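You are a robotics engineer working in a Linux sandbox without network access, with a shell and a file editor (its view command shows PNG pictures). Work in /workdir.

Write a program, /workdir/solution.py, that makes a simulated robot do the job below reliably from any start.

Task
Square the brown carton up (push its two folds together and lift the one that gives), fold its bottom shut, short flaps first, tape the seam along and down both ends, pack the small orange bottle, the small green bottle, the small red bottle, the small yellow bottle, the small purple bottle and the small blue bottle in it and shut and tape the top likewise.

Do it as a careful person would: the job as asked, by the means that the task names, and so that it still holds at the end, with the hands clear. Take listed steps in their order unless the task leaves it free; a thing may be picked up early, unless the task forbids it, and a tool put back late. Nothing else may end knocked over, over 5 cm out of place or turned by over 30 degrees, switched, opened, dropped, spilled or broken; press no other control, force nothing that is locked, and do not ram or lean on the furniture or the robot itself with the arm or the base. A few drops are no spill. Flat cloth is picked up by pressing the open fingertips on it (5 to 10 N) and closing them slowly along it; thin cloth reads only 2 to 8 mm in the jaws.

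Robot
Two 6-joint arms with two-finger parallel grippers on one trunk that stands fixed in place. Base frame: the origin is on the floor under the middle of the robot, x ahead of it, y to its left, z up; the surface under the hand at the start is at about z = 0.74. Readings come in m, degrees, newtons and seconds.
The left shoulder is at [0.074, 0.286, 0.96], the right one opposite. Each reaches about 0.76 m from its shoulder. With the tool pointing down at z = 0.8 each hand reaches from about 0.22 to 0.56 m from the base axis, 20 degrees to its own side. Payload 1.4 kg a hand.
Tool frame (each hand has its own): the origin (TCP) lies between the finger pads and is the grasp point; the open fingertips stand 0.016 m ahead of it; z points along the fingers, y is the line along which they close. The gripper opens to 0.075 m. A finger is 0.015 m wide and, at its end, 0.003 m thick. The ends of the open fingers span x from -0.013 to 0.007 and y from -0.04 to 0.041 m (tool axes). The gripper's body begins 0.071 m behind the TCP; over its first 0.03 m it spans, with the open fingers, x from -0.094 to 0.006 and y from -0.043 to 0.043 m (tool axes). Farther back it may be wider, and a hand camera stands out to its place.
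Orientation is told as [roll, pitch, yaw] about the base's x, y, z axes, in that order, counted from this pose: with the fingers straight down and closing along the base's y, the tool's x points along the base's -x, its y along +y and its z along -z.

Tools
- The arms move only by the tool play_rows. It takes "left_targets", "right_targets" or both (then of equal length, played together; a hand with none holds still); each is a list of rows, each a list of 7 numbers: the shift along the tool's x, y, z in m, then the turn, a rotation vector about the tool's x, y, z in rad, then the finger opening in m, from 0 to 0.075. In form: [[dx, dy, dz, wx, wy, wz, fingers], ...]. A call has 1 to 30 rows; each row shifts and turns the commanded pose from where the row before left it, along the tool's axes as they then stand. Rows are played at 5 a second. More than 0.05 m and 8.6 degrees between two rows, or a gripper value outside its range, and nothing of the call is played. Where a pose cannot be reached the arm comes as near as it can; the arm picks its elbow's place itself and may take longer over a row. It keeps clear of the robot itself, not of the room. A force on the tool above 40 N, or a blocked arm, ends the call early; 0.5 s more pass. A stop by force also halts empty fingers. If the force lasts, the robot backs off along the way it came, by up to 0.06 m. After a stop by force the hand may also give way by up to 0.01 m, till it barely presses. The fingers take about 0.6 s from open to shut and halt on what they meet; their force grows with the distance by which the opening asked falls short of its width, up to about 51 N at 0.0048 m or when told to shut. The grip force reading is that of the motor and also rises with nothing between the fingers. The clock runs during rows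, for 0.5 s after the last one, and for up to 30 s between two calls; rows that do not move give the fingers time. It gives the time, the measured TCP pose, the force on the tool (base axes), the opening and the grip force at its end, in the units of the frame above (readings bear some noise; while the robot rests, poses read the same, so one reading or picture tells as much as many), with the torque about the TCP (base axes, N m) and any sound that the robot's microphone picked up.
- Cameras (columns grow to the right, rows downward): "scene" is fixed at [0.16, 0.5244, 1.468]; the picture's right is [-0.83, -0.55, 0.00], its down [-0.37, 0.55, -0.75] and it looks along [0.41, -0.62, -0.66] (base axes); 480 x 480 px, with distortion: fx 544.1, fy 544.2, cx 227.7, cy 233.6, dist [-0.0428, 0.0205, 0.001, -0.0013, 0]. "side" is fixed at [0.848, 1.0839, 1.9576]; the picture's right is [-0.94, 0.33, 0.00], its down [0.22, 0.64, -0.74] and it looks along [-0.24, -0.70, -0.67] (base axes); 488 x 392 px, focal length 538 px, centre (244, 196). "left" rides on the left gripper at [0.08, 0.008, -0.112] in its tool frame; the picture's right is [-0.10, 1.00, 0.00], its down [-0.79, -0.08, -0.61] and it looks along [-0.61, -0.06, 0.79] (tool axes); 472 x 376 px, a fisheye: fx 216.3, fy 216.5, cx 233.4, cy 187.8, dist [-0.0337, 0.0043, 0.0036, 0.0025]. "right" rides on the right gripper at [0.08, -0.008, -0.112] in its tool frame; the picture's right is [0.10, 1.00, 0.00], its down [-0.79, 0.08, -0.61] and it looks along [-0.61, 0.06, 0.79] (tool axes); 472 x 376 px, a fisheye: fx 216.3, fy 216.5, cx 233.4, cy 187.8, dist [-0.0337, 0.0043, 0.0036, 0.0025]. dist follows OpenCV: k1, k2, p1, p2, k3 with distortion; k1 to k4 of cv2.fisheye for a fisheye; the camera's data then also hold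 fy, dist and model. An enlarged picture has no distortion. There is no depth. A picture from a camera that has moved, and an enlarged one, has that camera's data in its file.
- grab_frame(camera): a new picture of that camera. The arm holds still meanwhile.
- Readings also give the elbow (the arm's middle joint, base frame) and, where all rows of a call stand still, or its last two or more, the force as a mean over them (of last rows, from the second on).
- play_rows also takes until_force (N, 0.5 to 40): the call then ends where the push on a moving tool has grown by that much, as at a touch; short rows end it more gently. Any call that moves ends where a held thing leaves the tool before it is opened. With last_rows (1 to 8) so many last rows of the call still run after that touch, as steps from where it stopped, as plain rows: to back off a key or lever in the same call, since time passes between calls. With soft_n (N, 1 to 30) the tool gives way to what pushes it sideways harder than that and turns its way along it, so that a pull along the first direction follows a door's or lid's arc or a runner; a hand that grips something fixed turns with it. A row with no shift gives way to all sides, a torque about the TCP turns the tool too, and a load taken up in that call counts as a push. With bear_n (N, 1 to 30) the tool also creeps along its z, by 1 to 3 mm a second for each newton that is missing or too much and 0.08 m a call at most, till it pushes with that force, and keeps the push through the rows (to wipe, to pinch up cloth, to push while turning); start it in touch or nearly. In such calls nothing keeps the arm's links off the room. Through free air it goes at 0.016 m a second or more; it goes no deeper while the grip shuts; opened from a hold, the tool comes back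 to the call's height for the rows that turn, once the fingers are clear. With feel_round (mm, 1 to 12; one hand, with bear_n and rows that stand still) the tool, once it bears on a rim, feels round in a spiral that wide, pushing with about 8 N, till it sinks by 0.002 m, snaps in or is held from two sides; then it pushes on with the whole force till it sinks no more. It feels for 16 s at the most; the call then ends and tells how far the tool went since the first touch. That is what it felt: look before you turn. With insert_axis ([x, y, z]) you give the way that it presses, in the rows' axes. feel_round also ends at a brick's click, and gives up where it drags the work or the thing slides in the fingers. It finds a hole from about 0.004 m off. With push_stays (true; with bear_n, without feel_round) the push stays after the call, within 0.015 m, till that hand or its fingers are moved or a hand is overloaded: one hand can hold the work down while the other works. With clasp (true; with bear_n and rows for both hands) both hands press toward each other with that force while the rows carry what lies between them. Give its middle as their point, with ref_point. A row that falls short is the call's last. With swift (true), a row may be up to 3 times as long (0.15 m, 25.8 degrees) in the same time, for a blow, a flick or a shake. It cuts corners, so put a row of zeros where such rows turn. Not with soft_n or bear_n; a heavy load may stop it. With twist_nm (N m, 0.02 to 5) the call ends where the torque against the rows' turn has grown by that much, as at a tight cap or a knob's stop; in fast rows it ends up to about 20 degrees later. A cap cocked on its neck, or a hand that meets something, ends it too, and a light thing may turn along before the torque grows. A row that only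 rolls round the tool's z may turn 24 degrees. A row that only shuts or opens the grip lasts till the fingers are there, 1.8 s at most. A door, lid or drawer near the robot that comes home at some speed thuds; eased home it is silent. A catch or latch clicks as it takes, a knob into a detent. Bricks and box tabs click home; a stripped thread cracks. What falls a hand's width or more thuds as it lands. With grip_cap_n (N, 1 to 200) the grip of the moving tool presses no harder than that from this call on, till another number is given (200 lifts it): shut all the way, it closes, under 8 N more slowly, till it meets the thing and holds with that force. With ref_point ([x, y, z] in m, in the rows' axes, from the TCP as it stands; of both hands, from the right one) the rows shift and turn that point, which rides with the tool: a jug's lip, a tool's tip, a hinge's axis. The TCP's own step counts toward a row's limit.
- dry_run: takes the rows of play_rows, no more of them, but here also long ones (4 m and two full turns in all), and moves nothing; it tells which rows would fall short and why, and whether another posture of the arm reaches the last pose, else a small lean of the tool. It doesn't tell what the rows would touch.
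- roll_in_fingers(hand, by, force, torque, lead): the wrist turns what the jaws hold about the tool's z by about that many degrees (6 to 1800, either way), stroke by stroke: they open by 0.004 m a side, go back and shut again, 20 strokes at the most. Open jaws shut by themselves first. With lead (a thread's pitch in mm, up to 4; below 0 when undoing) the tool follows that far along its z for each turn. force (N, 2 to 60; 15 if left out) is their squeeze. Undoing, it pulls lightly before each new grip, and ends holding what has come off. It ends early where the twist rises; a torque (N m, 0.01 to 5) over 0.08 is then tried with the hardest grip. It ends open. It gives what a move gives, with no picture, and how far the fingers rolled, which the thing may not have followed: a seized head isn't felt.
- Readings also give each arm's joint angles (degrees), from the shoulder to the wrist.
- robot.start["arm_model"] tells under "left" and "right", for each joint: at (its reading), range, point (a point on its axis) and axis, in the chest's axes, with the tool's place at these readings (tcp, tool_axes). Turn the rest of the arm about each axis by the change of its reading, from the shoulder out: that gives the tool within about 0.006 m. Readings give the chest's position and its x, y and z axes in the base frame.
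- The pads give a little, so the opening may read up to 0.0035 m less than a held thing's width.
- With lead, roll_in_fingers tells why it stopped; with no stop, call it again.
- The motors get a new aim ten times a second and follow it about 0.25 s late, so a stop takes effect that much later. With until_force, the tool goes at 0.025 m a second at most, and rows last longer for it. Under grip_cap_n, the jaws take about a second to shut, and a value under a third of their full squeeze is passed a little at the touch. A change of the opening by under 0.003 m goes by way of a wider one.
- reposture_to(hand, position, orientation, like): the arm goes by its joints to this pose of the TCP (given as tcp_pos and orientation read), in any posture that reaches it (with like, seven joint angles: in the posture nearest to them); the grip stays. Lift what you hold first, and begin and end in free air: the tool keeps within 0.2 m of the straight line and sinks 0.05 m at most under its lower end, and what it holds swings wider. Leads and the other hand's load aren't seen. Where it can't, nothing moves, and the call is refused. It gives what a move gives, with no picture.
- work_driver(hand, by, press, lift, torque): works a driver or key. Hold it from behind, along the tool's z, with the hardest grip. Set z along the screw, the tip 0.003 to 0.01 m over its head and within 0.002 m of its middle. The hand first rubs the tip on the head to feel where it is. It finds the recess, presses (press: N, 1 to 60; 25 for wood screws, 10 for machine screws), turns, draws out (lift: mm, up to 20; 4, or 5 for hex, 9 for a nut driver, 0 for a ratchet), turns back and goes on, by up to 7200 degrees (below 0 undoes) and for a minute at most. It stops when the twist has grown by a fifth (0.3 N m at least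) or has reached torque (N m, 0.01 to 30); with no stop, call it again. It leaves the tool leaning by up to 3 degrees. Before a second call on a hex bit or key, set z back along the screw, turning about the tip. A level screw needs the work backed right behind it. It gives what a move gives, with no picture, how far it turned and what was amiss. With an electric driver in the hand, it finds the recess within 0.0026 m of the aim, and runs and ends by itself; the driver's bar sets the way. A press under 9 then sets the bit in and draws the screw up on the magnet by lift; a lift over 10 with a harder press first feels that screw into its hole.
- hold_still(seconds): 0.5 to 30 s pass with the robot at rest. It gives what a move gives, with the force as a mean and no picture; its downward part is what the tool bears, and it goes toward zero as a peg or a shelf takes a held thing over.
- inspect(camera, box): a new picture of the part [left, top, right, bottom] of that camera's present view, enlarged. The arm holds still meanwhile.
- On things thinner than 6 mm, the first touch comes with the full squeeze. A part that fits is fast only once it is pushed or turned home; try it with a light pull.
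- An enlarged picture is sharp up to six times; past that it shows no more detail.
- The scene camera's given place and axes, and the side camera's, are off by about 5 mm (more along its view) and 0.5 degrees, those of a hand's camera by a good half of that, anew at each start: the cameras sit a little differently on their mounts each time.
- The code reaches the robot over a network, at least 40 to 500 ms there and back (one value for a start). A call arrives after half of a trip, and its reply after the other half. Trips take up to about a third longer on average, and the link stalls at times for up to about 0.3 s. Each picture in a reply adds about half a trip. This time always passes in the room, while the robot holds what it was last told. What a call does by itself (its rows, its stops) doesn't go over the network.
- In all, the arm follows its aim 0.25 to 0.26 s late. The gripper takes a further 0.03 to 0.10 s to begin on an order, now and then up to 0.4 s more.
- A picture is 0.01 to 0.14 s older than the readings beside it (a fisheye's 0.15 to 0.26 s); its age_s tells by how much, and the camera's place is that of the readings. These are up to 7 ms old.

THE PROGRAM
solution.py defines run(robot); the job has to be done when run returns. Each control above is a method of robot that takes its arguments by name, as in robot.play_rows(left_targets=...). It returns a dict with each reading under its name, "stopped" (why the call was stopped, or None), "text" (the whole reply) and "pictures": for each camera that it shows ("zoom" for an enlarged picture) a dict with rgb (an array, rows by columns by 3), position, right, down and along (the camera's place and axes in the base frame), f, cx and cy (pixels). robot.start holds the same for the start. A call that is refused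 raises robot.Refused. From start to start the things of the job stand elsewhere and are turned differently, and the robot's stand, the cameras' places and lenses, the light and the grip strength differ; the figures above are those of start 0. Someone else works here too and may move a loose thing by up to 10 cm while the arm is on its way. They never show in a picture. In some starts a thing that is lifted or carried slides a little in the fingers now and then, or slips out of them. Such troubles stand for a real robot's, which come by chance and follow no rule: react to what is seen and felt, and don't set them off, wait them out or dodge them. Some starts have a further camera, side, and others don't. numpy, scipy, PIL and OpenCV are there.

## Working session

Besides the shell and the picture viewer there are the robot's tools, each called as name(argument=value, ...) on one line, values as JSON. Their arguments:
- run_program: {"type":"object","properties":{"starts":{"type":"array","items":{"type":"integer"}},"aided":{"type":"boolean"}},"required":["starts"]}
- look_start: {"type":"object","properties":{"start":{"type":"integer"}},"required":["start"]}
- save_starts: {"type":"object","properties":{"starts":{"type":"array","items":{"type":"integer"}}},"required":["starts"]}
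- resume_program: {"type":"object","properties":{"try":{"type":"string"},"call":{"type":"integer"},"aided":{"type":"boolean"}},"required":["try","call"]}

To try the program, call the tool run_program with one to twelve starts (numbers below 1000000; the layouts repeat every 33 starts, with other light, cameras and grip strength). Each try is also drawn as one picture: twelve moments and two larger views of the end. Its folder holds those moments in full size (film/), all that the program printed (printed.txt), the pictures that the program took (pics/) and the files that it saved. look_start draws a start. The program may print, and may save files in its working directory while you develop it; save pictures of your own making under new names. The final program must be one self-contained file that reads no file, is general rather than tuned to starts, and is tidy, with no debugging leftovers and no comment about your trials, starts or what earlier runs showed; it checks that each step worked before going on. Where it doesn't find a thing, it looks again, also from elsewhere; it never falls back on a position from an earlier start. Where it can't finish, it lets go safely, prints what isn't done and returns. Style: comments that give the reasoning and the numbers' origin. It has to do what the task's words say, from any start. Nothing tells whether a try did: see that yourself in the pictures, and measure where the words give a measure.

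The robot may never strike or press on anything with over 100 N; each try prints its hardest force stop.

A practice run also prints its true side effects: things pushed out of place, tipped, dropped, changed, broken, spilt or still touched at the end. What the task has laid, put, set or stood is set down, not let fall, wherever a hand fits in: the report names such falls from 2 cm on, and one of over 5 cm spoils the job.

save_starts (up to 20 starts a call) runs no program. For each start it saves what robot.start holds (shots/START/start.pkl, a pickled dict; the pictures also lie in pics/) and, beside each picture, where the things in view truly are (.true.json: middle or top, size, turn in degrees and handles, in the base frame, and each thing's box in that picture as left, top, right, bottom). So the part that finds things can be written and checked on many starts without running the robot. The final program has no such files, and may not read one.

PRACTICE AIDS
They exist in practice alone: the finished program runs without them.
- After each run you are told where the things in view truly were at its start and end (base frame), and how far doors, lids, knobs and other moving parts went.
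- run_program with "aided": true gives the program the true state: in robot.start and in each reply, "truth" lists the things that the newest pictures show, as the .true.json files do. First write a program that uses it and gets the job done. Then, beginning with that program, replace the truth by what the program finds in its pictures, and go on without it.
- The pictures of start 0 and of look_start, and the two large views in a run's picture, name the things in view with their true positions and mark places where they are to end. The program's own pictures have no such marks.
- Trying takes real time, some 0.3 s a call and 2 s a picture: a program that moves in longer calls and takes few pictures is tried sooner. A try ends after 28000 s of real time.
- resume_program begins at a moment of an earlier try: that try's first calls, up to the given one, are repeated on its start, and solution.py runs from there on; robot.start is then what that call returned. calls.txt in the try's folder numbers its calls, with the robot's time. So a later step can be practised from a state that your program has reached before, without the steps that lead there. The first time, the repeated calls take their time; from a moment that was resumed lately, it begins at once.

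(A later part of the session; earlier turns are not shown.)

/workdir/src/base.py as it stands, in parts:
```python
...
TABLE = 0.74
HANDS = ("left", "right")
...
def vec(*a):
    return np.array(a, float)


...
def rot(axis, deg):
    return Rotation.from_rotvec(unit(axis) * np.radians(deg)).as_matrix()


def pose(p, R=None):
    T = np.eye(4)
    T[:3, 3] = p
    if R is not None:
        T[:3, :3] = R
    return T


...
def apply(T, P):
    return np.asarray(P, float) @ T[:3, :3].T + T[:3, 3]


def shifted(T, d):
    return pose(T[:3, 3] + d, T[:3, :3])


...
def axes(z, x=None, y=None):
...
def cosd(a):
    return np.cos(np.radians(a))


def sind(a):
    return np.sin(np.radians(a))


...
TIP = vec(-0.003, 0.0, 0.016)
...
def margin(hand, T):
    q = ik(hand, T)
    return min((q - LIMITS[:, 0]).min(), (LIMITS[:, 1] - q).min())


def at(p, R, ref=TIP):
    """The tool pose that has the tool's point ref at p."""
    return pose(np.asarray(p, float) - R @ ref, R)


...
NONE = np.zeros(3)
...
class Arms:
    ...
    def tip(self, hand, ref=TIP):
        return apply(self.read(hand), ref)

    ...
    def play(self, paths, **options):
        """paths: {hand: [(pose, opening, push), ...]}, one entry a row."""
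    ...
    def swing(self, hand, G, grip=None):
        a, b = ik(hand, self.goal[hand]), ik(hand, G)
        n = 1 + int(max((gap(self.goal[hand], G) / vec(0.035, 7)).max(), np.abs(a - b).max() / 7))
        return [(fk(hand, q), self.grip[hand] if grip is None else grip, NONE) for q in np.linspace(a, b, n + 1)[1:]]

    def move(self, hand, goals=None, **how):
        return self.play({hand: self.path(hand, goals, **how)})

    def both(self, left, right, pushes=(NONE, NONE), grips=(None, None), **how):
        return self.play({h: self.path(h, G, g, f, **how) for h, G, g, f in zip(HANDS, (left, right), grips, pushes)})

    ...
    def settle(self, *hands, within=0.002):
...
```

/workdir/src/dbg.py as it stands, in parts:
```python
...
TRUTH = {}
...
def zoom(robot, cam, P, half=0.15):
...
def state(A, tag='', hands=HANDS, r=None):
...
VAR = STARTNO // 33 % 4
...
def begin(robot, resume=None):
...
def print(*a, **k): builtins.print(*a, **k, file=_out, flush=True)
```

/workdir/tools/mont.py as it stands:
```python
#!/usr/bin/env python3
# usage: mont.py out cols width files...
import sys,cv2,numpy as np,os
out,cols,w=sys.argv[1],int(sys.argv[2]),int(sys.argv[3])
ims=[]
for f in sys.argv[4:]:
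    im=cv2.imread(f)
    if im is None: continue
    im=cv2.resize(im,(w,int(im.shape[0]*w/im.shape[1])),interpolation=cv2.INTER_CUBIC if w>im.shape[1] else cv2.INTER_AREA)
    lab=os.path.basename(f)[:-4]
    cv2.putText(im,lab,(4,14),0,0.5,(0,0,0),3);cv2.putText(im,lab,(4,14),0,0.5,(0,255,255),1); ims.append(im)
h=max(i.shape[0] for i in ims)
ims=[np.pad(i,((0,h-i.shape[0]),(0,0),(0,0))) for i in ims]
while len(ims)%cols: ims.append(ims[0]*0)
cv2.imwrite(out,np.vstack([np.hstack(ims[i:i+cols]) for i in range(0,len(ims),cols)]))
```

run_program(starts=[5,38,71,104], aided=true)

```text
start 5: the program ran to its end; ended at 30 s after 24 calls; force stops 0; side effects: none; picture: runs/014_start5/film.png
truly, at the start (base frame, m): brown carton middle [0.481, 0.116, 0.742], turned -89.0 degrees; small orange bottle middle [0.412, -0.312, 0.793], turned -34.0 degrees; brown carton inside top [0.425, 0.115, 0.798], turned -89.0 degrees; small green bottle middle [0.491, -0.244, 0.793], turned -158.0 degrees; small red bottle middle [0.644, -0.321, 0.793], turned 69.0 degrees; small yellow bottle middle [0.715, -0.163, 0.793], turned 74.0 degrees; small purple bottle middle [0.632, -0.158, 0.793], turned 142.0 degrees; small blue bottle middle [0.678, 0.016, 0.793], turned -94.0 degrees; brown carton front bottom flap middle [0.39, 0.114, 0.742], turned to 0.0 degrees (shut 90.0, open 0.0); brown carton back bottom flap middle [0.393, 0.004, 0.749], turned to 0.0 degrees (shut 90.0, open 0.0); brown carton left bottom flap middle [0.394, 0.139, 0.748], turned to 0.0 degrees (shut 90.0, open 0.0); brown carton left wall middle [0.481, 0.141, 0.748], turned to 2.0 degrees (shut 90.0, open 0.0); brown carton back wall middle [0.483, 0.006, 0.749], turned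 to 178.0 degrees (shut 90.0, open 0.0); brown carton left top flap middle [0.568, 0.142, 0.748], turned to 0.0 degrees (shut 90.0, open 0.0); brown carton front top flap middle [0.572, 0.117, 0.742], turned to 0.0 degrees (shut 90.0, open 0.0); brown carton back top flap middle [0.574, 0.008, 0.749], turned to 0.0 degrees (shut 90.0, open 0.0)
truly, at the end (base frame, m): brown carton middle [0.433, 0.11, 0.742], turned -38.0 degrees; small orange bottle middle [0.412, -0.312, 0.793], turned -34.0 degrees; brown carton inside top [0.398, 0.066, 0.798], turned -38.0 degrees; small green bottle middle [0.491, -0.244, 0.793], turned -158.0 degrees; small red bottle middle [0.644, -0.321, 0.793], turned 69.0 degrees; small yellow bottle middle [0.715, -0.163, 0.793], turned 74.0 degrees; small purple bottle middle [0.632, -0.158, 0.793], turned 142.0 degrees; small blue bottle middle [0.72, 0.047, 0.793], turned -137.0 degrees; brown carton back bottom flap middle [0.465, -0.029, 0.753], turned to -6.4 degrees (shut 90.0, open 0.0); brown carton right bottom flap middle [0.487, -0.041, 0.744], turned to -0.0 degrees (shut 90.0, open 0.0); brown carton back wall middle [0.52, 0.043, 0.749], turned to 178.0 degrees (shut 90.0, open 0.0); brown carton left wall middle [0.413, 0.126, 0.748], turned to 2.0 degrees (shut 90.0, open 0.0); brown carton front bottom flap middle [0.378, 0.038, 0.742], turned to 0.2 degrees (shut 90.0, open 0.0); brown carton back top flap middle [0.576, 0.115, 0.75], turned to -0.0 degrees (shut 90.0, open 0.0); brown carton left bottom flap middle [0.36, 0.057, 0.748], turned to 0.0 degrees (shut 90.0, open 0.0); brown carton front top flap middle [0.489, 0.182, 0.742], turned to 0.1 degrees (shut 90.0, open 0.0)
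truly, parts that move: brown carton front bottom flap turns from 90 (shut) to 0 (open) degrees: 0 at the start, 0 to 0.2 on the way, 0.2 at the end; brown carton back bottom flap turns from 90 (shut) to 0 (open) degrees: 0 at the start, -20.5 to 0.6 on the way, -6.4 at the end; brown carton left bottom flap turns from 90 (shut) to 0 (open) degrees: 0 at the start, 0 to 0 on the way, 0 at the end; brown carton left wall turns from 90 (shut) to 0 (open) degrees: 2 at the start, 2 to 2 on the way, 2 at the end; brown carton back wall turns from 90 (shut) to 0 (open) degrees: 178 at the start, 178 to 178 on the way, 178 at the end; brown carton left top flap turns from 90 (shut) to 0 (open) degrees: 0 at the start, 0 to 0 on the way, 0 at the end; brown carton front top flap turns from 90 (shut) to 0 (open) degrees: 0 at the start, 0 to 0.1 on the way, 0.1 at the end; brown carton back top flap turns from 90 (shut) to 0 (open) degrees: 0 at the start, 0 to 0 on the way, -0 at the end

start 38: the program ran to its end; ended at 33 s after 26 calls; force stops 0; side effects: none; picture: runs/014_start38/film.png
truly, at the start (base frame, m): brown carton middle [0.481, 0.116, 0.742], turned -89.0 degrees; small orange bottle middle [0.412, -0.312, 0.793], turned -34.0 degrees; brown carton inside top [0.425, 0.115, 0.798], turned -89.0 degrees; small green bottle middle [0.491, -0.244, 0.793], turned -158.0 degrees; small red bottle middle [0.644, -0.321, 0.793], turned 69.0 degrees; small yellow bottle middle [0.715, -0.163, 0.793], turned 74.0 degrees; small purple bottle middle [0.632, -0.158, 0.793], turned 142.0 degrees; small blue bottle middle [0.678, 0.016, 0.793], turned -94.0 degrees; brown carton back bottom flap middle [0.393, 0.004, 0.749], turned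 to 0.0 degrees (shut 90.0, open 0.0); brown carton front bottom flap middle [0.39, 0.114, 0.742], turned to 0.0 degrees (shut 90.0, open 0.0); brown carton left bottom flap middle [0.394, 0.139, 0.748], turned to 0.0 degrees (shut 90.0, open 0.0); brown carton back wall middle [0.483, 0.006, 0.749], turned to 178.0 degrees (shut 90.0, open 0.0); brown carton left wall middle [0.481, 0.141, 0.748], turned to 2.0 degrees (shut 90.0, open 0.0); brown carton right wall middle [0.484, -0.02, 0.744], turned to 2.0 degrees (shut 90.0, open 0.0); brown carton back top flap middle [0.574, 0.008, 0.749], turned to 0.0 degrees (shut 90.0, open 0.0); brown carton left top flap middle [0.568, 0.142, 0.748], turned to 0.0 degrees (shut 90.0, open 0.0)
truly, at the end (base frame, m): brown carton middle [0.434, 0.149, 0.742], turned -41.0 degrees; small orange bottle middle [0.412, -0.312, 0.793], turned -34.0 degrees; brown carton inside top [0.396, 0.107, 0.798], turned -41.0 degrees; small green bottle middle [0.491, -0.244, 0.793], turned -158.0 degrees; small red bottle middle [0.644, -0.321, 0.793], turned 69.0 degrees; small yellow bottle middle [0.715, -0.163, 0.793], turned 74.0 degrees; small purple bottle middle [0.632, -0.158, 0.793], turned 142.0 degrees; small blue bottle middle [0.695, 0.025, 0.793], turned -106.0 degrees; brown carton right bottom flap middle [0.478, -0.006, 0.744], turned to 0.1 degrees (shut 90.0, open 0.0); brown carton back bottom flap middle [0.456, 0.008, 0.749], turned to 0.5 degrees (shut 90.0, open 0.0); brown carton back wall middle [0.516, 0.076, 0.749], turned to 178.0 degrees (shut 90.0, open 0.0); brown carton front bottom flap middle [0.374, 0.081, 0.742], turned to 0.2 degrees (shut 90.0, open 0.0); brown carton left bottom flap middle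 [0.357, 0.1, 0.748], turned to 0.0 degrees (shut 90.0, open 0.0); brown carton left wall middle [0.415, 0.166, 0.748], turned to 2.0 degrees (shut 90.0, open 0.0); brown carton back top flap middle [0.576, 0.144, 0.75], turned to -0.1 degrees (shut 90.0, open 0.0); brown carton front top flap middle [0.494, 0.217, 0.742], turned to 0.0 degrees (shut 90.0, open 0.0)
truly, parts that move: brown carton back bottom flap turns from 90 (shut) to 0 (open) degrees: 0 at the start, -12.4 to 0.5 on the way, 0.5 at the end; brown carton front bottom flap turns from 90 (shut) to 0 (open) degrees: 0 at the start, 0 to 0.2 on the way, 0.2 at the end; brown carton left bottom flap turns from 90 (shut) to 0 (open) degrees: 0 at the start, 0 to 0 on the way, 0 at the end; brown carton back wall turns from 90 (shut) to 0 (open) degrees: 178 at the start, 178 to 178 on the way, 178 at the end; brown carton left wall turns from 90 (shut) to 0 (open) degrees: 2 at the start, 2 to 2 on the way, 2 at the end; brown carton right wall turns from 90 (shut) to 0 (open) degrees: 2 at the start, 2 to 2 on the way, 2 at the end; brown carton back top flap turns from 90 (shut) to 0 (open) degrees: 0 at the start, -0.1 to 0 on the way, -0.1 at the end; brown carton left top flap turns from 90 (shut) to 0 (open) degrees: 0 at the start, 0 to 0 on the way, 0 at the end

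start 71: the program ran to its end; ended at 48 s after 27 calls; force stops 0; side effects: tape gun is still touched; picture: runs/014_start71/film.png
truly, at the start (base frame, m): brown carton middle [0.481, 0.116, 0.742], turned -89.0 degrees; small orange bottle middle [0.412, -0.312, 0.793], turned -34.0 degrees; brown carton inside top [0.425, 0.115, 0.798], turned -89.0 degrees; small green bottle middle [0.491, -0.244, 0.793], turned -158.0 degrees; small red bottle middle [0.644, -0.321, 0.793], turned 69.0 degrees; small yellow bottle middle [0.715, -0.163, 0.793], turned 74.0 degrees; small purple bottle middle [0.632, -0.158, 0.793], turned 142.0 degrees; small blue bottle middle [0.678, 0.016, 0.793], turned -94.0 degrees; brown carton back bottom flap middle [0.393, 0.004, 0.749], turned to 0.0 degrees (shut 90.0, open 0.0); brown carton front bottom flap middle [0.39, 0.114, 0.742], turned to 0.0 degrees (shut 90.0, open 0.0); brown carton left bottom flap middle [0.394, 0.139, 0.748], turned to 0.0 degrees (shut 90.0, open 0.0); brown carton back wall middle [0.483, 0.006, 0.749], turned to 178.0 degrees (shut 90.0, open 0.0); brown carton left wall middle [0.481, 0.141, 0.748], turned to 2.0 degrees (shut 90.0, open 0.0); brown carton right wall middle [0.484, -0.02, 0.744], turned to 2.0 degrees (shut 90.0, open 0.0); brown carton back top flap middle [0.574, 0.008, 0.749], turned to 0.0 degrees (shut 90.0, open 0.0); brown carton left top flap middle [0.568, 0.142, 0.748], turned to 0.0 degrees (shut 90.0, open 0.0)
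truly, at the end (base frame, m): brown carton middle [0.481, 0.116, 0.742], turned -89.0 degrees; small orange bottle middle [0.412, -0.312, 0.793], turned -34.0 degrees; brown carton inside top [0.425, 0.115, 0.798], turned -89.0 degrees; small green bottle middle [0.491, -0.244, 0.793], turned -158.0 degrees; small red bottle middle [0.644, -0.321, 0.793], turned 69.0 degrees; small yellow bottle middle [0.715, -0.163, 0.793], turned 74.0 degrees; small purple bottle middle [0.632, -0.158, 0.793], turned 142.0 degrees; small blue bottle middle [0.678, 0.016, 0.793], turned -94.0 degrees; blue tape gun middle [0.395, 0.041, 0.912], turned -3.0 degrees; brown carton back bottom flap middle [0.393, 0.004, 0.749], turned to 0.6 degrees (shut 90.0, open 0.0); brown carton front bottom flap middle [0.391, 0.114, 0.742], turned to 0.3 degrees (shut 90.0, open 0.0); brown carton left bottom flap middle [0.394, 0.139, 0.748], turned to 0.0 degrees (shut 90.0, open 0.0); brown carton back wall middle [0.484, 0.006, 0.749], turned to 178.0 degrees (shut 90.0, open 0.0); brown carton right wall middle [0.484, -0.02, 0.744], turned to 2.0 degrees (shut 90.0, open 0.0); brown carton left wall middle [0.481, 0.141, 0.748], turned to 2.0 degrees (shut 90.0, open 0.0); brown carton back top flap middle [0.574, 0.008, 0.749], turned to 0.0 degrees (shut 90.0, open 0.0)
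truly, parts that move: brown carton back bottom flap turns from 90 (shut) to 0 (open) degrees: 0 at the start, 0 to 0.6 on the way, 0.6 at the end; brown carton front bottom flap turns from 90 (shut) to 0 (open) degrees: 0 at the start, 0 to 0.3 on the way, 0.3 at the end; brown carton left bottom flap turns from 90 (shut) to 0 (open) degrees: 0 at the start, 0 to 0 on the way, 0 at the end; brown carton back wall turns from 90 (shut) to 0 (open) degrees: 178 at the start, 178 to 178 on the way, 178 at the end; brown carton left wall turns from 90 (shut) to 0 (open) degrees: 2 at the start, 2 to 2 on the way, 2 at the end; brown carton right wall turns from 90 (shut) to 0 (open) degrees: 2 at the start, 2 to 2 on the way, 2 at the end; brown carton back top flap turns from 90 (shut) to 0 (open) degrees: 0 at the start, 0 to 0 on the way, 0 at the end; brown carton left top flap turns from 90 (shut) to 0 (open) degrees: 0 at the start, 0 to 0 on the way, 0 at the end

start 104: the program ran to its end; ended at 42 s after 26 calls; force stops 0; side effects: tape gun is still touched; picture: runs/014_start104/film.png
truly, at the start (base frame, m): brown carton middle [0.481, 0.116, 0.742], turned -89.0 degrees; small orange bottle middle [0.412, -0.312, 0.793], turned -34.0 degrees; brown carton inside top [0.425, 0.115, 0.798], turned -89.0 degrees; small green bottle middle [0.491, -0.244, 0.793], turned -158.0 degrees; small red bottle middle [0.644, -0.321, 0.793], turned 69.0 degrees; small yellow bottle middle [0.715, -0.163, 0.793], turned 74.0 degrees; small purple bottle middle [0.632, -0.158, 0.793], turned 142.0 degrees; small blue bottle middle [0.678, 0.016, 0.793], turned -94.0 degrees; folded blue t-shirt middle [0.495, 0.615, 0.771], turned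 -179.0 degrees; blue tape gun middle [0.537, 0.359, 0.769], turned 13.0 degrees; folded white t-shirt middle [0.501, 0.61, 0.75], turned 179.0 degrees; brown carton left bottom flap middle [0.394, 0.139, 0.748], turned to 0.0 degrees (shut 90.0, open 0.0); brown carton front bottom flap middle [0.39, 0.114, 0.742], turned to 0.0 degrees (shut 90.0, open 0.0); brown carton left wall middle [0.481, 0.141, 0.748], turned to 2.0 degrees (shut 90.0, open 0.0)
truly, at the end (base frame, m): brown carton middle [0.481, 0.116, 0.742], turned -89.0 degrees; small orange bottle middle [0.412, -0.312, 0.793], turned -34.0 degrees; brown carton inside top [0.425, 0.115, 0.798], turned -89.0 degrees; small green bottle middle [0.491, -0.244, 0.793], turned -158.0 degrees; small red bottle middle [0.644, -0.321, 0.793], turned 69.0 degrees; small yellow bottle middle [0.715, -0.163, 0.793], turned 74.0 degrees; small purple bottle middle [0.632, -0.158, 0.793], turned 142.0 degrees; small blue bottle middle [0.678, 0.016, 0.793], turned -94.0 degrees; blue tape gun middle [0.342, 0.178, 0.912], turned -7.0 degrees; brown carton left bottom flap middle [0.394, 0.139, 0.748], turned to 0.0 degrees (shut 90.0, open 0.0); brown carton front bottom flap middle [0.39, 0.114, 0.742], turned to 0.0 degrees (shut 90.0, open 0.0); brown carton left wall middle [0.481, 0.141, 0.748], turned to 2.0 degrees (shut 90.0, open 0.0); brown carton back bottom flap middle [0.393, 0.004, 0.749], turned to 0.0 degrees (shut 90.0, open 0.0); brown carton back wall middle [0.483, 0.006, 0.749], turned to 178.0 degrees (shut 90.0, open 0.0); brown carton right wall middle [0.484, -0.02, 0.744], turned to 2.0 degrees (shut 90.0, open 0.0); brown carton left top flap middle [0.568, 0.142, 0.748], turned to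 0.0 degrees (shut 90.0, open 0.0)
truly, parts that move: brown carton left bottom flap turns from 90 (shut) to 0 (open) degrees: 0 at the start, 0 to 0 on the way, 0 at the end; brown carton front bottom flap turns from 90 (shut) to 0 (open) degrees: 0 at the start, 0 to 0 on the way, 0 at the end; brown carton left wall turns from 90 (shut) to 0 (open) degrees: 2 at the start, 2 to 2 on the way, 2 at the end; brown carton left top flap turns from 90 (shut) to 0 (open) degrees: 0 at the start, 0 to 0 on the way, 0 at the end; brown carton front top flap turns from 90 (shut) to 0 (open) degrees: 0 at the start, 0 to 0.1 on the way, 0.1 at the end; brown carton back bottom flap turns from 90 (shut) to 0 (open) degrees: 0 at the start, 0 to 0 on the way, 0 at the end; brown carton back wall turns from 90 (shut) to 0 (open) degrees: 178 at the start, 178 to 178 on the way, 178 at the end; brown carton right wall turns from 90 (shut) to 0 (open) degrees: 2 at the start, 2 to 2 on the way, 2 at the end
```

```bash
cd /workdir; for d in $(tools/last 4); do cat $d/out.txt | cut -c1-200; done
```

```text
variant 0
z0 -0.00011223686969630275
hover #9 | l e(-8 8 -3; 2 2 0) F(-0.9 2.5 16.9) w0.0 | r e(-1 -2 -0; -1 0 0) F(-1.0 -0.4 2.2) w0.0 | C [0.481, 0.116, 0.742] y-89 t0 lw2
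in #10 | l e(-6 7 -3; 2 1 0) F(-1.2 2.9 16.2) w0.0 | r e(-6 -2 1; -1 1 0) F(-7.2 -2.2 2.7) w0.0 | C [0.483, 0.115, 0.742] y-88 t0 bB1 lw2
a5 #12 | r e(-2 -6 -1; -2 1 0) F(-3.6 1.5 -2.3) w0.0 | C [0.485, 0.114, 0.742] y-86 t0 bB-1 lw2
a15 #13 | r e(-2 -6 -4; -2 1 0) F(-4.3 0.4 -2.5) w0.0 | C [0.487, 0.112, 0.742] y-84 t0 bB-5 lw2
a30 #14 | r e(-3 -7 -9; -2 1 -0) F(-4.8 -1.7 -3.4) w0.0 | C [0.49, 0.111, 0.742] y-81 t0 bB-9 lw2
a50 #16 | r e(-10 -11 -16; -2 3 -0) F(-4.6 -1.1 -4.0) w0.0 | C [0.493, 0.109, 0.742] y-77 t0 bB-12 lw2
a70 #17 | r e(-13 -16 -15; -3 4 -0) F(-7.3 -4.0 -2.9) w0.0 | C [0.499, 0.11, 0.742] y-71 t0 bB-20 lw2
a90 #18 | r e(-17 -27 -18; -5 5 -1) F(-6.9 -4.6 -1.4) w0.0 | C [0.492, 0.113, 0.742] y-57 t0 bB-20 lw2
a110 #19 | r e(-13 -40 -17; -7 5 -2) F(-7.4 -7.6 0.3) w0.0 | C [0.474, 0.108, 0.742] y-35 t0 bB-16 lw2
off #21 | C [0.474, 0.108, 0.742] y-34 t0 bB-6 lw2
later #23 | C [0.433, 0.11, 0.742] y-38 t0 bB-6 lw2
variant 1
z0 0.0005898186539131656
hover #11 | l e(-11 6 -3; 1 2 -0) F(-0.7 2.6 16.8) w0.0 | r e(-1 -2 0; -1 0 0) F(-0.3 -0.4 1.7) w30.0 | C [0.481, 0.116, 0.742] y-89 t0 lw2
in #12 | l e(-6 5 -4; 1 1 0) F(-0.9 2.1 16.0) w0.0 | r e(-3 -2 0; -1 0 0) F(-5.3 -1.1 1.8) w30.3 | C [0.483, 0.118, 0.742] y-85 t0 bB-2 lw2
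a5 #14 | r e(2 -4 2; -0 -0 -0) F(-3.1 -0.7 -2.3) w30.3 | C [0.485, 0.12, 0.742] y-80 t0 bB-5 lw2 rB5
a15 #15 | r e(1 -5 -2; -1 -0 -0) F(-4.0 -1.7 -2.2) w30.3 | C [0.486, 0.123, 0.742] y-75 t0 bB-6 lw2 rB6
a30 #16 | r e(-2 -6 -6; -1 1 -0) F(-4.5 -2.4 -3.3) w30.3 | C [0.486, 0.126, 0.742] y-70 t0 bB-9 lw2 rB7
a50 #18 | r e(-3 -9 -8; -1 1 -0) F(-4.3 -2.9 -2.5) w30.3 | C [0.481, 0.13, 0.742] y-62 t0 bB-12 lw2
a70 #19 | r e(-3 -12 -9; -2 1 -1) F(-4.0 -3.6 -2.0) w30.3 | C [0.464, 0.135, 0.742] y-49 t0 bB-12 lw2
a90 #20 | r e(17 1 20; 2 -4 -1) F(-1.8 -2.0 1.5) w30.0 | C [0.446, 0.136, 0.742] y-37 t0 lw2
a110 #21 | r e(15 -1 14; 2 -4 -1) F(-1.6 -2.4 1.4) w30.0 | C [0.446, 0.136, 0.742] y-37 t0 lw2
off #23 | C [0.446, 0.136, 0.742] y-37 t0 lw2
later #25 | C [0.434, 0.149, 0.742] y-41 t0 lw2
variant 2
above #10 | l e(0 0 -2; 0 -0 -0) F(0.6 0.3 -5.5) w21.8 | C [0.481, 0.116, 0.742] y-89 t0 lw2 | G [0.377, 0.038, 0.925] y-61 t92
press #11 | l e(2 2 -7; 2 -1 0) F(-2.1 0.0 9.2) w21.8 | C [0.481, 0.116, 0.742] y-89 t0 lw2 | G [0.381, 0.04, 0.903] y-25 t91
press #12 | l e(2 0 -9; 2 -2 -0) F(-0.6 0.7 7.2) w21.8 | C [0.481, 0.116, 0.742] y-89 t0 lw2 | G [0.382, 0.054, 0.902] y-62 t97
roll #13 | l e(1 -0 -5; 1 -1 -0) F(-2.0 -0.1 6.0) w21.8 | C [0.481, 0.116, 0.744] y-89 t2 lw2 | G [0.422, 0.025, 0.902] y54 t87
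roll #14 | l e(2 0 -7; 2 -2 -1) F(-2.7 -0.4 6.4) w21.8 | C [0.481, 0.116, 0.742] y-89 t0 lw2 | G [0.462, 0.039, 0.902] y-8 t91
up #16 | l e(1 0 -8; 2 -1 -0) F(-0.1 0.1 -4.4) w21.8 | C [0.481, 0.116, 0.742] y-89 t0 lw2 | G [0.459, 0.04, 0.938] y-11 t90
above #20 | l e(1 -0 -0; -0 -0 1) F(2.0 -1.7 -3.7) w21.8 | C [0.481, 0.116, 0.742] y-89 t0 lw2 | G [0.315, 0.04, 0.893] y-5 t93
press #21 | l e(-4 5 -14; 3 -1 -0) F(-0.7 0.2 2.5) w21.8 | C [0.481, 0.116, 0.742] y-89 t0 bB1 lw2 | G [0.312, 0.047, 0.861] y-1 t90
press #22 | l e(0 5 -16; 4 -1 1) F(-1.3 0.0 3.0) w21.8 | C [0.481, 0.116, 0.742] y-89 t0 bB1 lw2 | G [0.316, 0.059, 0.861] y-8 t95
roll #23 | l e(1 7 -15; 4 -2 -0) F(-1.9 0.2 2.4) w21.8 | C [0.481, 0.116, 0.742] y-89 t0 bB1 lw2 | G [0.361, 0.041, 0.859] y9 t85
roll #24 | l e(-1 4 -16; 4 -2 0) F(-2.2 0.4 2.4) w21.8 | C [0.481, 0.116, 0.742] y-89 t0 bB1 lw2 | G [0.396, 0.047, 0.859] y2 t89
up #26 | l e(1 0 -1; 1 -1 0) F(0.4 -0.3 -5.0) w21.8 | C [0.481, 0.116, 0.742] y-89 t0 bB1 lw2 | G [0.397, 0.042, 0.912] y-3 t92
variant 3
above #9 | l e(1 0 -0; 0 0 -0) F(0.1 -0.5 -3.6) w21.7 | C [0.481, 0.116, 0.742] y-89 t0 lw2 | G [0.469, 0.168, 0.92] y-9 t87
press #10 | l e(-0 -4 -4; -3 -1 1) F(-0.3 0.1 1.4) w21.7 | C [0.481, 0.116, 0.742] y-89 t0 lw2 | G [0.47, 0.165, 0.898] y-11 t84
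press #11 | l e(2 -6 -7; -4 -3 2) F(-0.4 2.3 -1.6) w21.7 | C [0.481, 0.116, 0.742] y-89 t0 lw2 | G [0.47, 0.15, 0.896] y-5 t89
roll #12 | l e(4 -5 -5; -3 -3 1) F(1.2 -0.6 -0.7) w21.7 | C [0.481, 0.116, 0.742] y-89 t0 lw2 | G [0.437, 0.173, 0.896] y-16 t79
roll #13 | l e(6 -8 -6; -4 -4 1) F(0.7 2.0 -1.1) w21.7 | C [0.481, 0.116, 0.742] y-89 t0 lw2 | G [0.397, 0.16, 0.896] y-11 t83
up #15 | l e(-1 -1 -6; -2 0 1) F(0.1 -0.3 -5.0) w21.7 | C [0.481, 0.116, 0.742] y-89 t0 lw2 | G [0.386, 0.168, 0.931] y-10 t85
above #19 | l e(-0 -0 0; 0 -0 -0) F(-0.7 0.7 -4.2) w21.7 | C [0.481, 0.116, 0.742] y-89 t0 lw2 | G [0.424, 0.177, 0.899] y-8 t86
press #20 | l e(1 -9 -18; -7 -3 2) F(-0.4 1.0 2.4) w21.7 | C [0.481, 0.116, 0.742] y-89 t0 lw2 | G [0.43, 0.166, 0.867] y-10 t78
press #21 | l e(5 -10 -22; -10 -5 2) F(0.2 2.2 1.6) w21.7 | C [0.481, 0.116, 0.742] y-89 t0 lw2 | G [0.431, 0.155, 0.863] y-7 t81
roll #22 | l e(4 -12 -19; -9 -4 3) F(0.1 -0.8 1.7) w21.7 | C [0.481, 0.116, 0.742] y-89 t0 lw2 | G [0.396, 0.174, 0.864] y-13 t71
roll #23 | l e(7 -19 -23; -12 -6 3) F(0.0 1.4 1.8) w21.7 | C [0.481, 0.116, 0.742] y-89 t0 lw2 | G [0.356, 0.156, 0.861] y-11 t73
up #25 | l e(-1 -3 -6; -3 -0 2) F(0.5 0.9 -5.0) w21.7 | C [0.481, 0.116, 0.742] y-89 t0 lw2 | G [0.342, 0.176, 0.91] y-8 t82
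```

```bash
cd /workdir; python3 tools/mont.py v/a.png 4 390 runs/014_start71/pics/*zoom.png runs/014_start104/pics/*zoom.png $(ls runs/014_start5/pics/*.png | grep -v 000_ | head -2) $(ls runs/014_start38/pics/*.png | grep -v 000_ | head -2)
```

```text
(no output)
```

View /workdir/v/a.png

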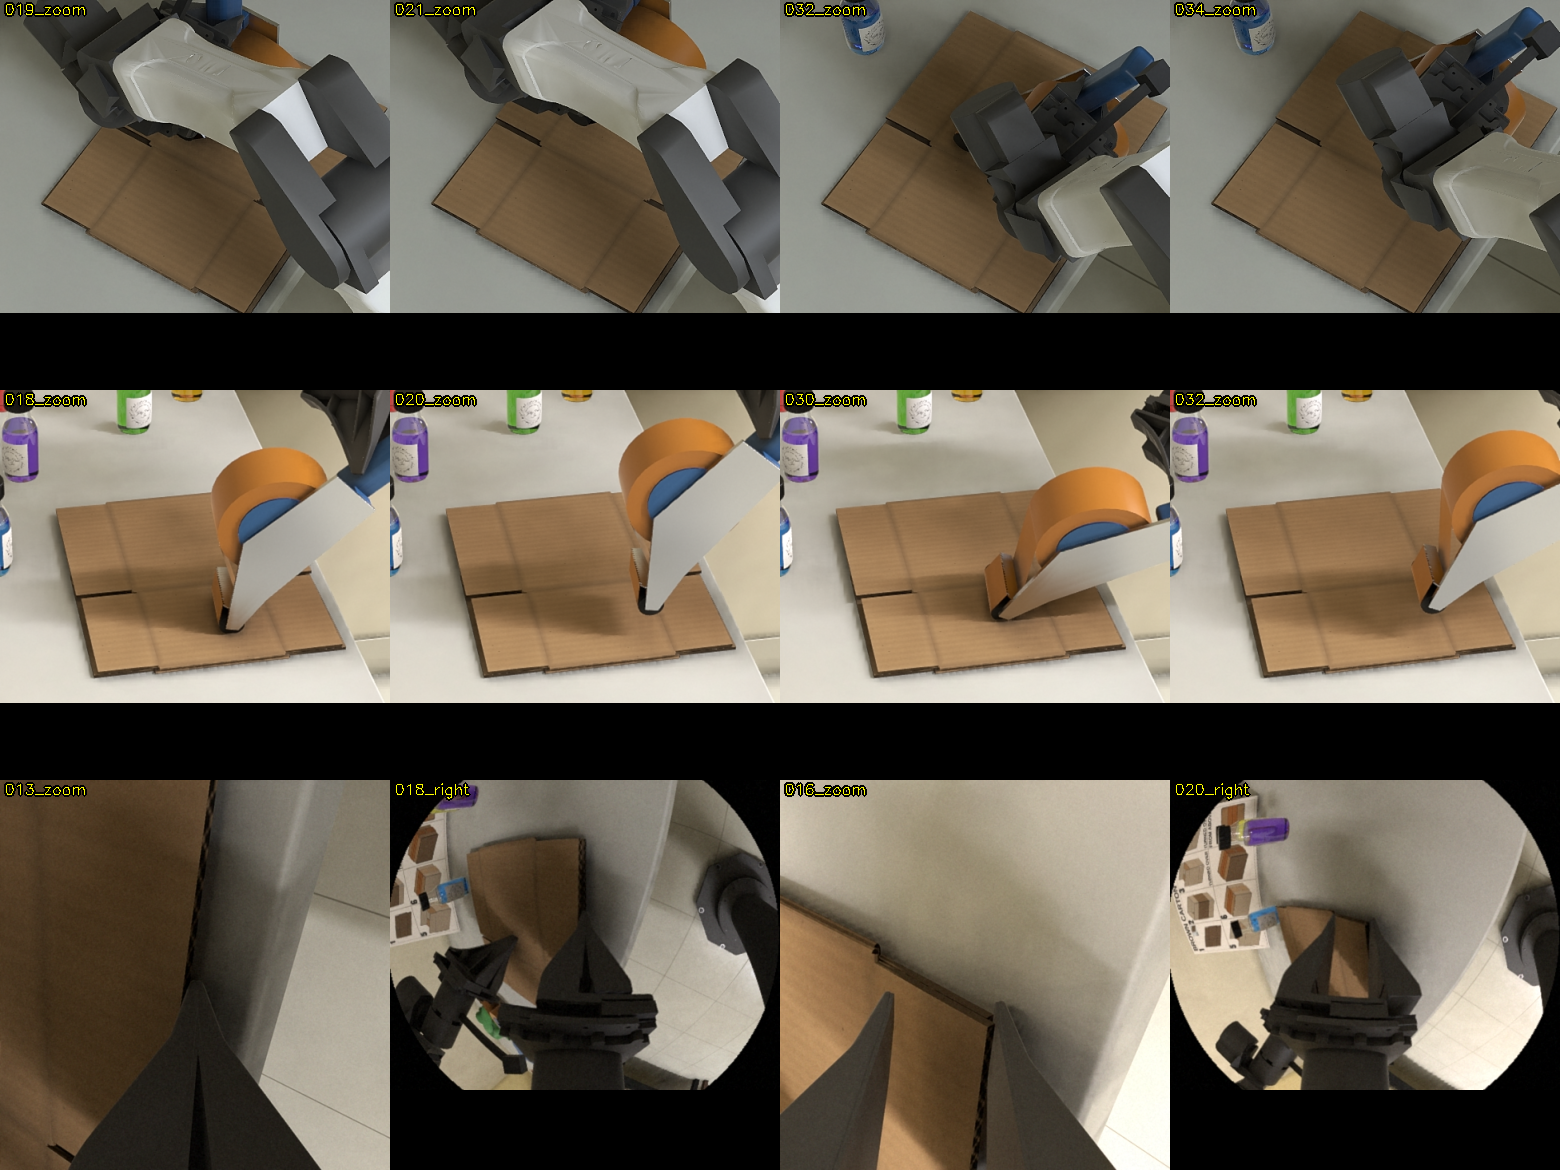

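```bash
cd /workdir
cat > src/e7.py <<'E'

def frame():
    c = TRUTH['brown carton']; return pose(vec(*c['centre'][:2], TABLE), rot(Z, c['yaw']))
def either(h, p, R):
    return max((R, R @ rot(Z, 180)), key=lambda R: margin(h, at(p, R)))
def table(A, h, p, R, ref=TIP):
    A.move(h, at(p + 0.012 * Z, R, ref)); A.settle(h, within=0.004)
    A.move(h, at(p - 0.004 * Z, R, ref), push=-2 * Z, speed=0.03)
    return A.tip(h, ref)[2] - TABLE
def open_up(robot, A, V=0):
    u, v = frame()[:3, 0], frame()[:3, 1]
    P = lambda a, b, z: apply(frame(), vec(a, b, z))
    RL = lambda l: rot(v, -l) @ axes(-Z, x=-v)
    RR = lambda l: rot(v, l) @ axes(-Z, x=-v)
    uu = 0.115
    hold = P(uu, 0.03, 0.01); RH = rot(u, -5) @ RR(0)
    R = rot(u, 35) @ rot(v, -10) @ axes(-Z, x=u)
    ref = TIP + vec(0, -np.sign(R[2, 1]) * 0.003, 0)
    A.play({'left': A.swing('left', at(P(uu, -0.14, 0.12), R, ref), 0), 'right': A.swing('right', at(hold + 0.18 * Z + 0.05 * u, RH), 0.06)})
    A.both(at(P(uu, -0.132, 0.02), R, ref), at(hold + 0.02 * Z, RH))
    A.move('right', at(hold, RH), push=-12 * Z, speed=0.04)
    z0 = table(A, 'left', P(uu, -0.132, 0), R, ref); print('z0', z0)
    A.move('left', at(P(uu, -0.132, z0 + 0.003), R, ref), speed=0.02); state(A, 'hover')
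    A.both(at(P(uu, -0.121, z0 + 0.002), R, ref), None, (3 * v, -12 * Z - v), speed=0.03); state(A, 'in')
    p0 = A.tip('left', ref)
    for a in (10, 20, 35, 50, 70, 90, 105):
        out, nrm = -v * cosd(a) + Z * sind(a), v * sind(a) + Z * cosd(a)
        A.move('left', at(p0 + 0.055 * (out + v), R, ref), push=3 * nrm - 3 * out * cosd(a), speed=0.04); state(A, 'a%d' % a, ['left'])
    robot.grab_frame(camera='left')
    A.move('left', at(P(uu, -0.11, 0.07), R, ref)); state(A, 'off', [])
    A.move('right', at(A.tip('right'), RH)); A.move('right', at(hold + 0.12 * Z + 0.02 * u, RH)); state(A, 'later', [])
    if TRUTH['brown carton back bottom flap']['now'] > -40: return
    R2 = RR(42); ref2 = TIP + vec(0, -np.sign(R2[2, 1]) * 0.018, 0)
    A.play({'right': A.swing('right', at(P(0.21, -0.06, 0.10), R2, ref2), 0.03)})
    RP = rot(u, 28) @ RL(20)
    A.play({'left': A.swing('left', at(P(0.055, -0.11, 0.07), RP))})
    A.move('left', at(P(0.055, -0.082, 0.018), RP), speed=0.08); A.settle('left'); state(A, 'pin?')
    A.move('left', at(P(0.055, -0.080, z0 + 0.003), RP), push=-12 * Z, speed=0.04); state(A, 'pin'); robot.grab_frame(camera='left')
    z1 = table(A, 'right', P(0.205, -0.06, 0), R2, ref2)
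    A.move('right', at(P(0.205, -0.06, z1 + 0.002), R2, ref2), speed=0.02)
    A.both(None, at(P(0.19, -0.06, z1 + 0.001), R2, ref2), (-14 * Z + 2 * u, -3 * u), speed=0.03); state(A, 'in')
    p0 = A.tip('right', ref2)
    for a in (6, 12, 20, 30, 40, 50, 60):
        out, nrm = u * cosd(a) + Z * sind(a), -u * sind(a) + Z * cosd(a)
        f = 4 * nrm * min(1, a / 12) - 2 * out * cosd(a)
        A.both(None, at(p0 + 0.11 * (out - u), R2, ref2), (-14 * Z - (f @ u) * u * 0.7, f), speed=0.04); state(A, 'w%d' % a)
    zoom(robot, 'side', P(0.05, 0, 0.05), 0.2)
    A.both(None, at(p0 + 0.11 * (u * cosd(42) + Z * sind(42) - u) + 0.03 * u, R2, ref2), (-5 * Z, NONE), speed=0.06); state(A, 'released')
    A.move('left', at(P(0.055, -0.15, 0.06), RP))
    u, v = frame()[:3, 0], frame()[:3, 1]
    A.move('left', [at(P(-0.06, -0.15, 0.08), RL(30)), at(P(-0.11, -0.08, 0.07), RL(38)), at(P(-0.10, 0, 0.02), RL(38))])
    z0 = table(A, 'left', P(-0.10, 0, 0), RL(38))
    a0 = TRUTH['brown carton left wall']['now']
    if a0 < 15: return
    C = frame()
    corner = lambda a: apply(C, vec(0.085 + 0.11 * cosd(a), 0, z1 - 0.004 + 0.11 * sind(a)))
    A.both(at(P(-0.095, 0, z0 + 0.003), RL(38)), at(corner(a0) + 0.02 * u, RR(25)), grips=(0, 0)); A.settle(*HANDS)
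    TL = at(P(-0.085, 0, z0 + 0.002), RL(38))
    A.both(TL, at(corner(a0), RR(25)), (2 * u, -2 * u), speed=0.03); state(A, 'in')
    for a in np.linspace(a0, 104, 7)[1:]:
        d = u * (0.16 + 0.11 * cosd(a)) + Z * 0.11 * sind(a); f = d * 0.45 * min(1, (a - a0) / 14) / (0.0176 * sind(a))
        A.both(TL, at(corner(a), RR(25)), ((f @ u) * u * 0.8, -f), speed=0.04); state(A, 'w%d' % a)
    zoom(robot, 'side', P(0.05, 0, 0.05), 0.2)
    A.both(TL, at(corner(88), RR(25)), speed=0.04)
    A.both(shifted(TL, -0.02 * u + 0.02 * Z), at(corner(90) + 0.03 * u, RR(25)), speed=0.06); state(A, 'free')
    return True

def run(robot):
    robot, A = begin(robot)
    open_up(robot, A, VAR)
    zoom(robot, 'side', frame()[:3, 3], 0.2)
E
sed -i "s/if TRUTH\['brown carton back bottom flap'\]\['now'\] > -40: return/if not MOCK and TRUTH['brown carton back bottom flap']['now'] > -40: return/; s/a0 = TRUTH\['brown carton left wall'\]\['now'\]/a0 = 45 if MOCK else TRUTH['brown carton left wall']['now']/" src/e7.py; echo "MOCK = False" >> src/dbg.py
tools/mk base.py dbg.py e7.py; python3 tools/mock.py 104
```

```text
   limit left [ 51.   8. 133.   8. 110. 134.]
   limit right [ 25. -15. 192. 182.  88.  24.]
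   limit left [ 51.  13. 135.   1. 110. 133.]
   limit right [  30.   84. -203.  118.   86.   28.]
   limit right [  31.   84. -147.   86.   88.   30.]
   limit left [ 50.  31. 138. -20. 109. 132.]
   limit left [ 50.  31. 138. -20. 109. 132.]
   limit left [ 50.  31. 138. -20. 109. 132.]
   limit left [ 50.  31. 138. -20. 109. 132.]
   limit left [ 50.  32. 138. -21. 109. 132.]
z0 -0.020263964859833172
   limit left [ 50.  35. 138. -24. 109. 132.]
   limit left [ 49.  38. 136. -26. 109. 132.]
   limit right [  31.   86. -143.   85.   88.   30.]
   limit left [ 48.  38. 135. -25. 108. 130.]
   call 14: arms 6 mm apart
   limit left [ 47.  36. 133. -22. 108. 130.]
   call 15: arms 7 mm apart
   limit left [ 46.  34. 133. -19. 107. 129.]
   limit left [ 45.  32. 131. -16. 107. 128.]
   limit left [ 44.  31. 130. -14. 106. 127.]
   call 18: arms 8 mm apart
   limit left [ 42.  32. 126. -11. 105. 125.]
   call 19: arms -6 mm apart
   limit left [ 40.  33. 122. -10. 104. 123.]
   call 20: arms -6 mm apart
   limit left [ 47.  20. 133.  -5. 108. 130.]
   limit right [ 31.  86. -93.  84.  88.  30.]
   limit right [  29.   74. -174.   97.   88.   28.]
   limit right [  29.   73.  193. -265.   87.   28.]
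   limit left [ 46.  20. 133.  -5. 106. 123.]
   limit right [31. 78. 15. 74. 69. 33.]
mock 104 ok 120 s 72 calls
```

```bash
cd /workdir; sed -i "s/RH = rot(u, -5) @ RR(0)/RH = RR(38)/; s/rot(v, -10) @ axes(-Z, x=u)/rot(v, -20) @ axes(-Z, x=-u)/; s/hold = P(uu, 0.03, 0.01)/hold = P(uu, 0.015, 0.01)/" src/e7.py; tools/mk base.py dbg.py e7.py; python3 tools/mock.py 104
```

```text
z0 -0.013640848022052676
   limit right [31. 78. 15. 74. 69. 33.]
mock 104 ok 90 s 67 calls
```

```bash
cd /workdir; sed -i "s/RR(25)/RR(38)/g" src/e7.py; tools/mk base.py dbg.py e7.py; python3 tools/mock.py 104
```

```text
z0 -0.013640848022052676
mock 104 ok 89 s 67 calls
```

run_program(starts=[104], aided=true)

```text
start 104: the program ran to its end; ended at 28 s after 20 calls; force stops 0; side effects: none; picture: runs/015_start104/film.png
truly, at the start (base frame, m): brown carton middle [0.481, 0.116, 0.742], turned -89.0 degrees; small orange bottle middle [0.412, -0.312, 0.793], turned -34.0 degrees; brown carton inside top [0.425, 0.115, 0.798], turned -89.0 degrees; small green bottle middle [0.491, -0.244, 0.793], turned -158.0 degrees; small red bottle middle [0.644, -0.321, 0.793], turned 69.0 degrees; small yellow bottle middle [0.715, -0.163, 0.793], turned 74.0 degrees; small purple bottle middle [0.632, -0.158, 0.793], turned 142.0 degrees; small blue bottle middle [0.678, 0.016, 0.793], turned -94.0 degrees; folded blue t-shirt middle [0.495, 0.615, 0.771], turned -179.0 degrees; blue tape gun middle [0.537, 0.359, 0.769], turned 13.0 degrees; folded white t-shirt middle [0.501, 0.61, 0.75], turned 179.0 degrees; brown carton left bottom flap middle [0.394, 0.139, 0.748], turned to 0.0 degrees (shut 90.0, open 0.0); brown carton front bottom flap middle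 [0.39, 0.114, 0.742], turned to 0.0 degrees (shut 90.0, open 0.0); brown carton left wall middle [0.481, 0.141, 0.748], turned to 2.0 degrees (shut 90.0, open 0.0)
truly, at the end (base frame, m): brown carton middle [0.481, 0.116, 0.742], turned -89.0 degrees; small orange bottle middle [0.412, -0.312, 0.793], turned -34.0 degrees; brown carton inside top [0.425, 0.115, 0.798], turned -89.0 degrees; small green bottle middle [0.491, -0.244, 0.793], turned -158.0 degrees; small red bottle middle [0.644, -0.321, 0.793], turned 69.0 degrees; small yellow bottle middle [0.715, -0.163, 0.793], turned 74.0 degrees; small purple bottle middle [0.632, -0.158, 0.793], turned 142.0 degrees; small blue bottle middle [0.678, 0.016, 0.793], turned -94.0 degrees; brown carton back bottom flap middle [0.393, 0.005, 0.749], turned to 0.0 degrees (shut 90.0, open 0.0); brown carton right bottom flap middle [0.397, -0.02, 0.744], turned to 0.0 degrees (shut 90.0, open 0.0); brown carton back wall middle [0.484, 0.006, 0.749], turned to 178.0 degrees (shut 90.0, open 0.0); brown carton right wall middle [0.484, -0.019, 0.744], turned to 2.0 degrees (shut 90.0, open 0.0); brown carton front bottom flap middle [0.391, 0.115, 0.742], turned to -0.0 degrees (shut 90.0, open 0.0); brown carton back top flap middle [0.574, 0.008, 0.749], turned to 0.0 degrees (shut 90.0, open 0.0); brown carton left bottom flap middle [0.394, 0.14, 0.748], turned to 0.0 degrees (shut 90.0, open 0.0); brown carton left wall middle [0.481, 0.141, 0.748], turned to 2.0 degrees (shut 90.0, open 0.0)
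truly, parts that move: brown carton left bottom flap turns from 90 (shut) to 0 (open) degrees: 0 at the start, 0 to 0 on the way, 0 at the end; brown carton front bottom flap turns from 90 (shut) to 0 (open) degrees: 0 at the start, 0 to 0 on the way, -0 at the end; brown carton left wall turns from 90 (shut) to 0 (open) degrees: 2 at the start, 2 to 2 on the way, 2 at the end; brown carton back bottom flap turns from 90 (shut) to 0 (open) degrees: 0 at the start, 0 to 0 on the way, 0 at the end; brown carton right wall turns from 90 (shut) to 0 (open) degrees: 2 at the start, 2 to 2 on the way, 2 at the end; brown carton back wall turns from 90 (shut) to 0 (open) degrees: 178 at the start, 178 to 178 on the way, 178 at the end; brown carton back top flap turns from 90 (shut) to 0 (open) degrees: 0 at the start, 0 to 0 on the way, 0 at the end; brown carton front top flap turns from 90 (shut) to 0 (open) degrees: 0 at the start, 0 to 0 on the way, -0 at the end
```

```bash
cd /workdir; for d in $(tools/last 1); do cat $d/out.txt | cut -c1-200; done
```

```text
z0 -0.009400002161207954
hover #7 | l e(-1 -1 -0; 0 0 -0) F(-1.5 1.1 2.1) w0.0 | r e(-3 -4 17; -0 2 -1) F(0.9 -2.8 22.3) w58.9 | C [0.481, 0.116, 0.745] y-89 t2 lw2
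in #8 | l e(-7 -1 2; 1 -0 -1) F(-13.3 4.7 12.8) w0.0 | r e(-3 -4 16; 0 2 -1) F(-2.2 -2.4 20.9) w58.9 | C [0.481, 0.116, 0.745] y-89 t2 lw2
a10 #9 | l e(13 -0 14; -1 -4 2) F(-0.1 0.0 -0.7) w0.0 | C [0.481, 0.116, 0.745] y-89 t2 lw2
a20 #10 | l e(24 -10 23; -3 -6 2) F(-0.8 -1.2 -0.3) w0.0 | C [0.481, 0.116, 0.745] y-89 t2 lw2
a35 #11 | l e(23 -7 20; -3 -5 1) F(0.2 -0.5 -1.3) w0.0 | C [0.481, 0.116, 0.745] y-89 t2 lw2
a50 #12 | l e(19 -6 16; -2 -4 1) F(-0.7 -0.2 -1.4) w0.0 | C [0.481, 0.116, 0.745] y-89 t2 lw2
a70 #13 | l e(17 -2 11; -2 -4 1) F(0.5 -0.4 -0.9) w0.0 | C [0.481, 0.116, 0.745] y-89 t2 lw2
a90 #14 | l e(15 -3 13; -1 -3 1) F(-1.3 1.1 0.0) w0.0 | C [0.481, 0.116, 0.745] y-89 t2 lw2
a105 #15 | l e(16 -3 14; -1 -4 1) F(-0.8 1.1 0.1) w0.0 | C [0.481, 0.116, 0.745] y-89 t2 lw2
off #17 | C [0.481, 0.116, 0.745] y-89 t2 lw2
later #19 | C [0.481, 0.116, 0.742] y-89 t0 lw2
```

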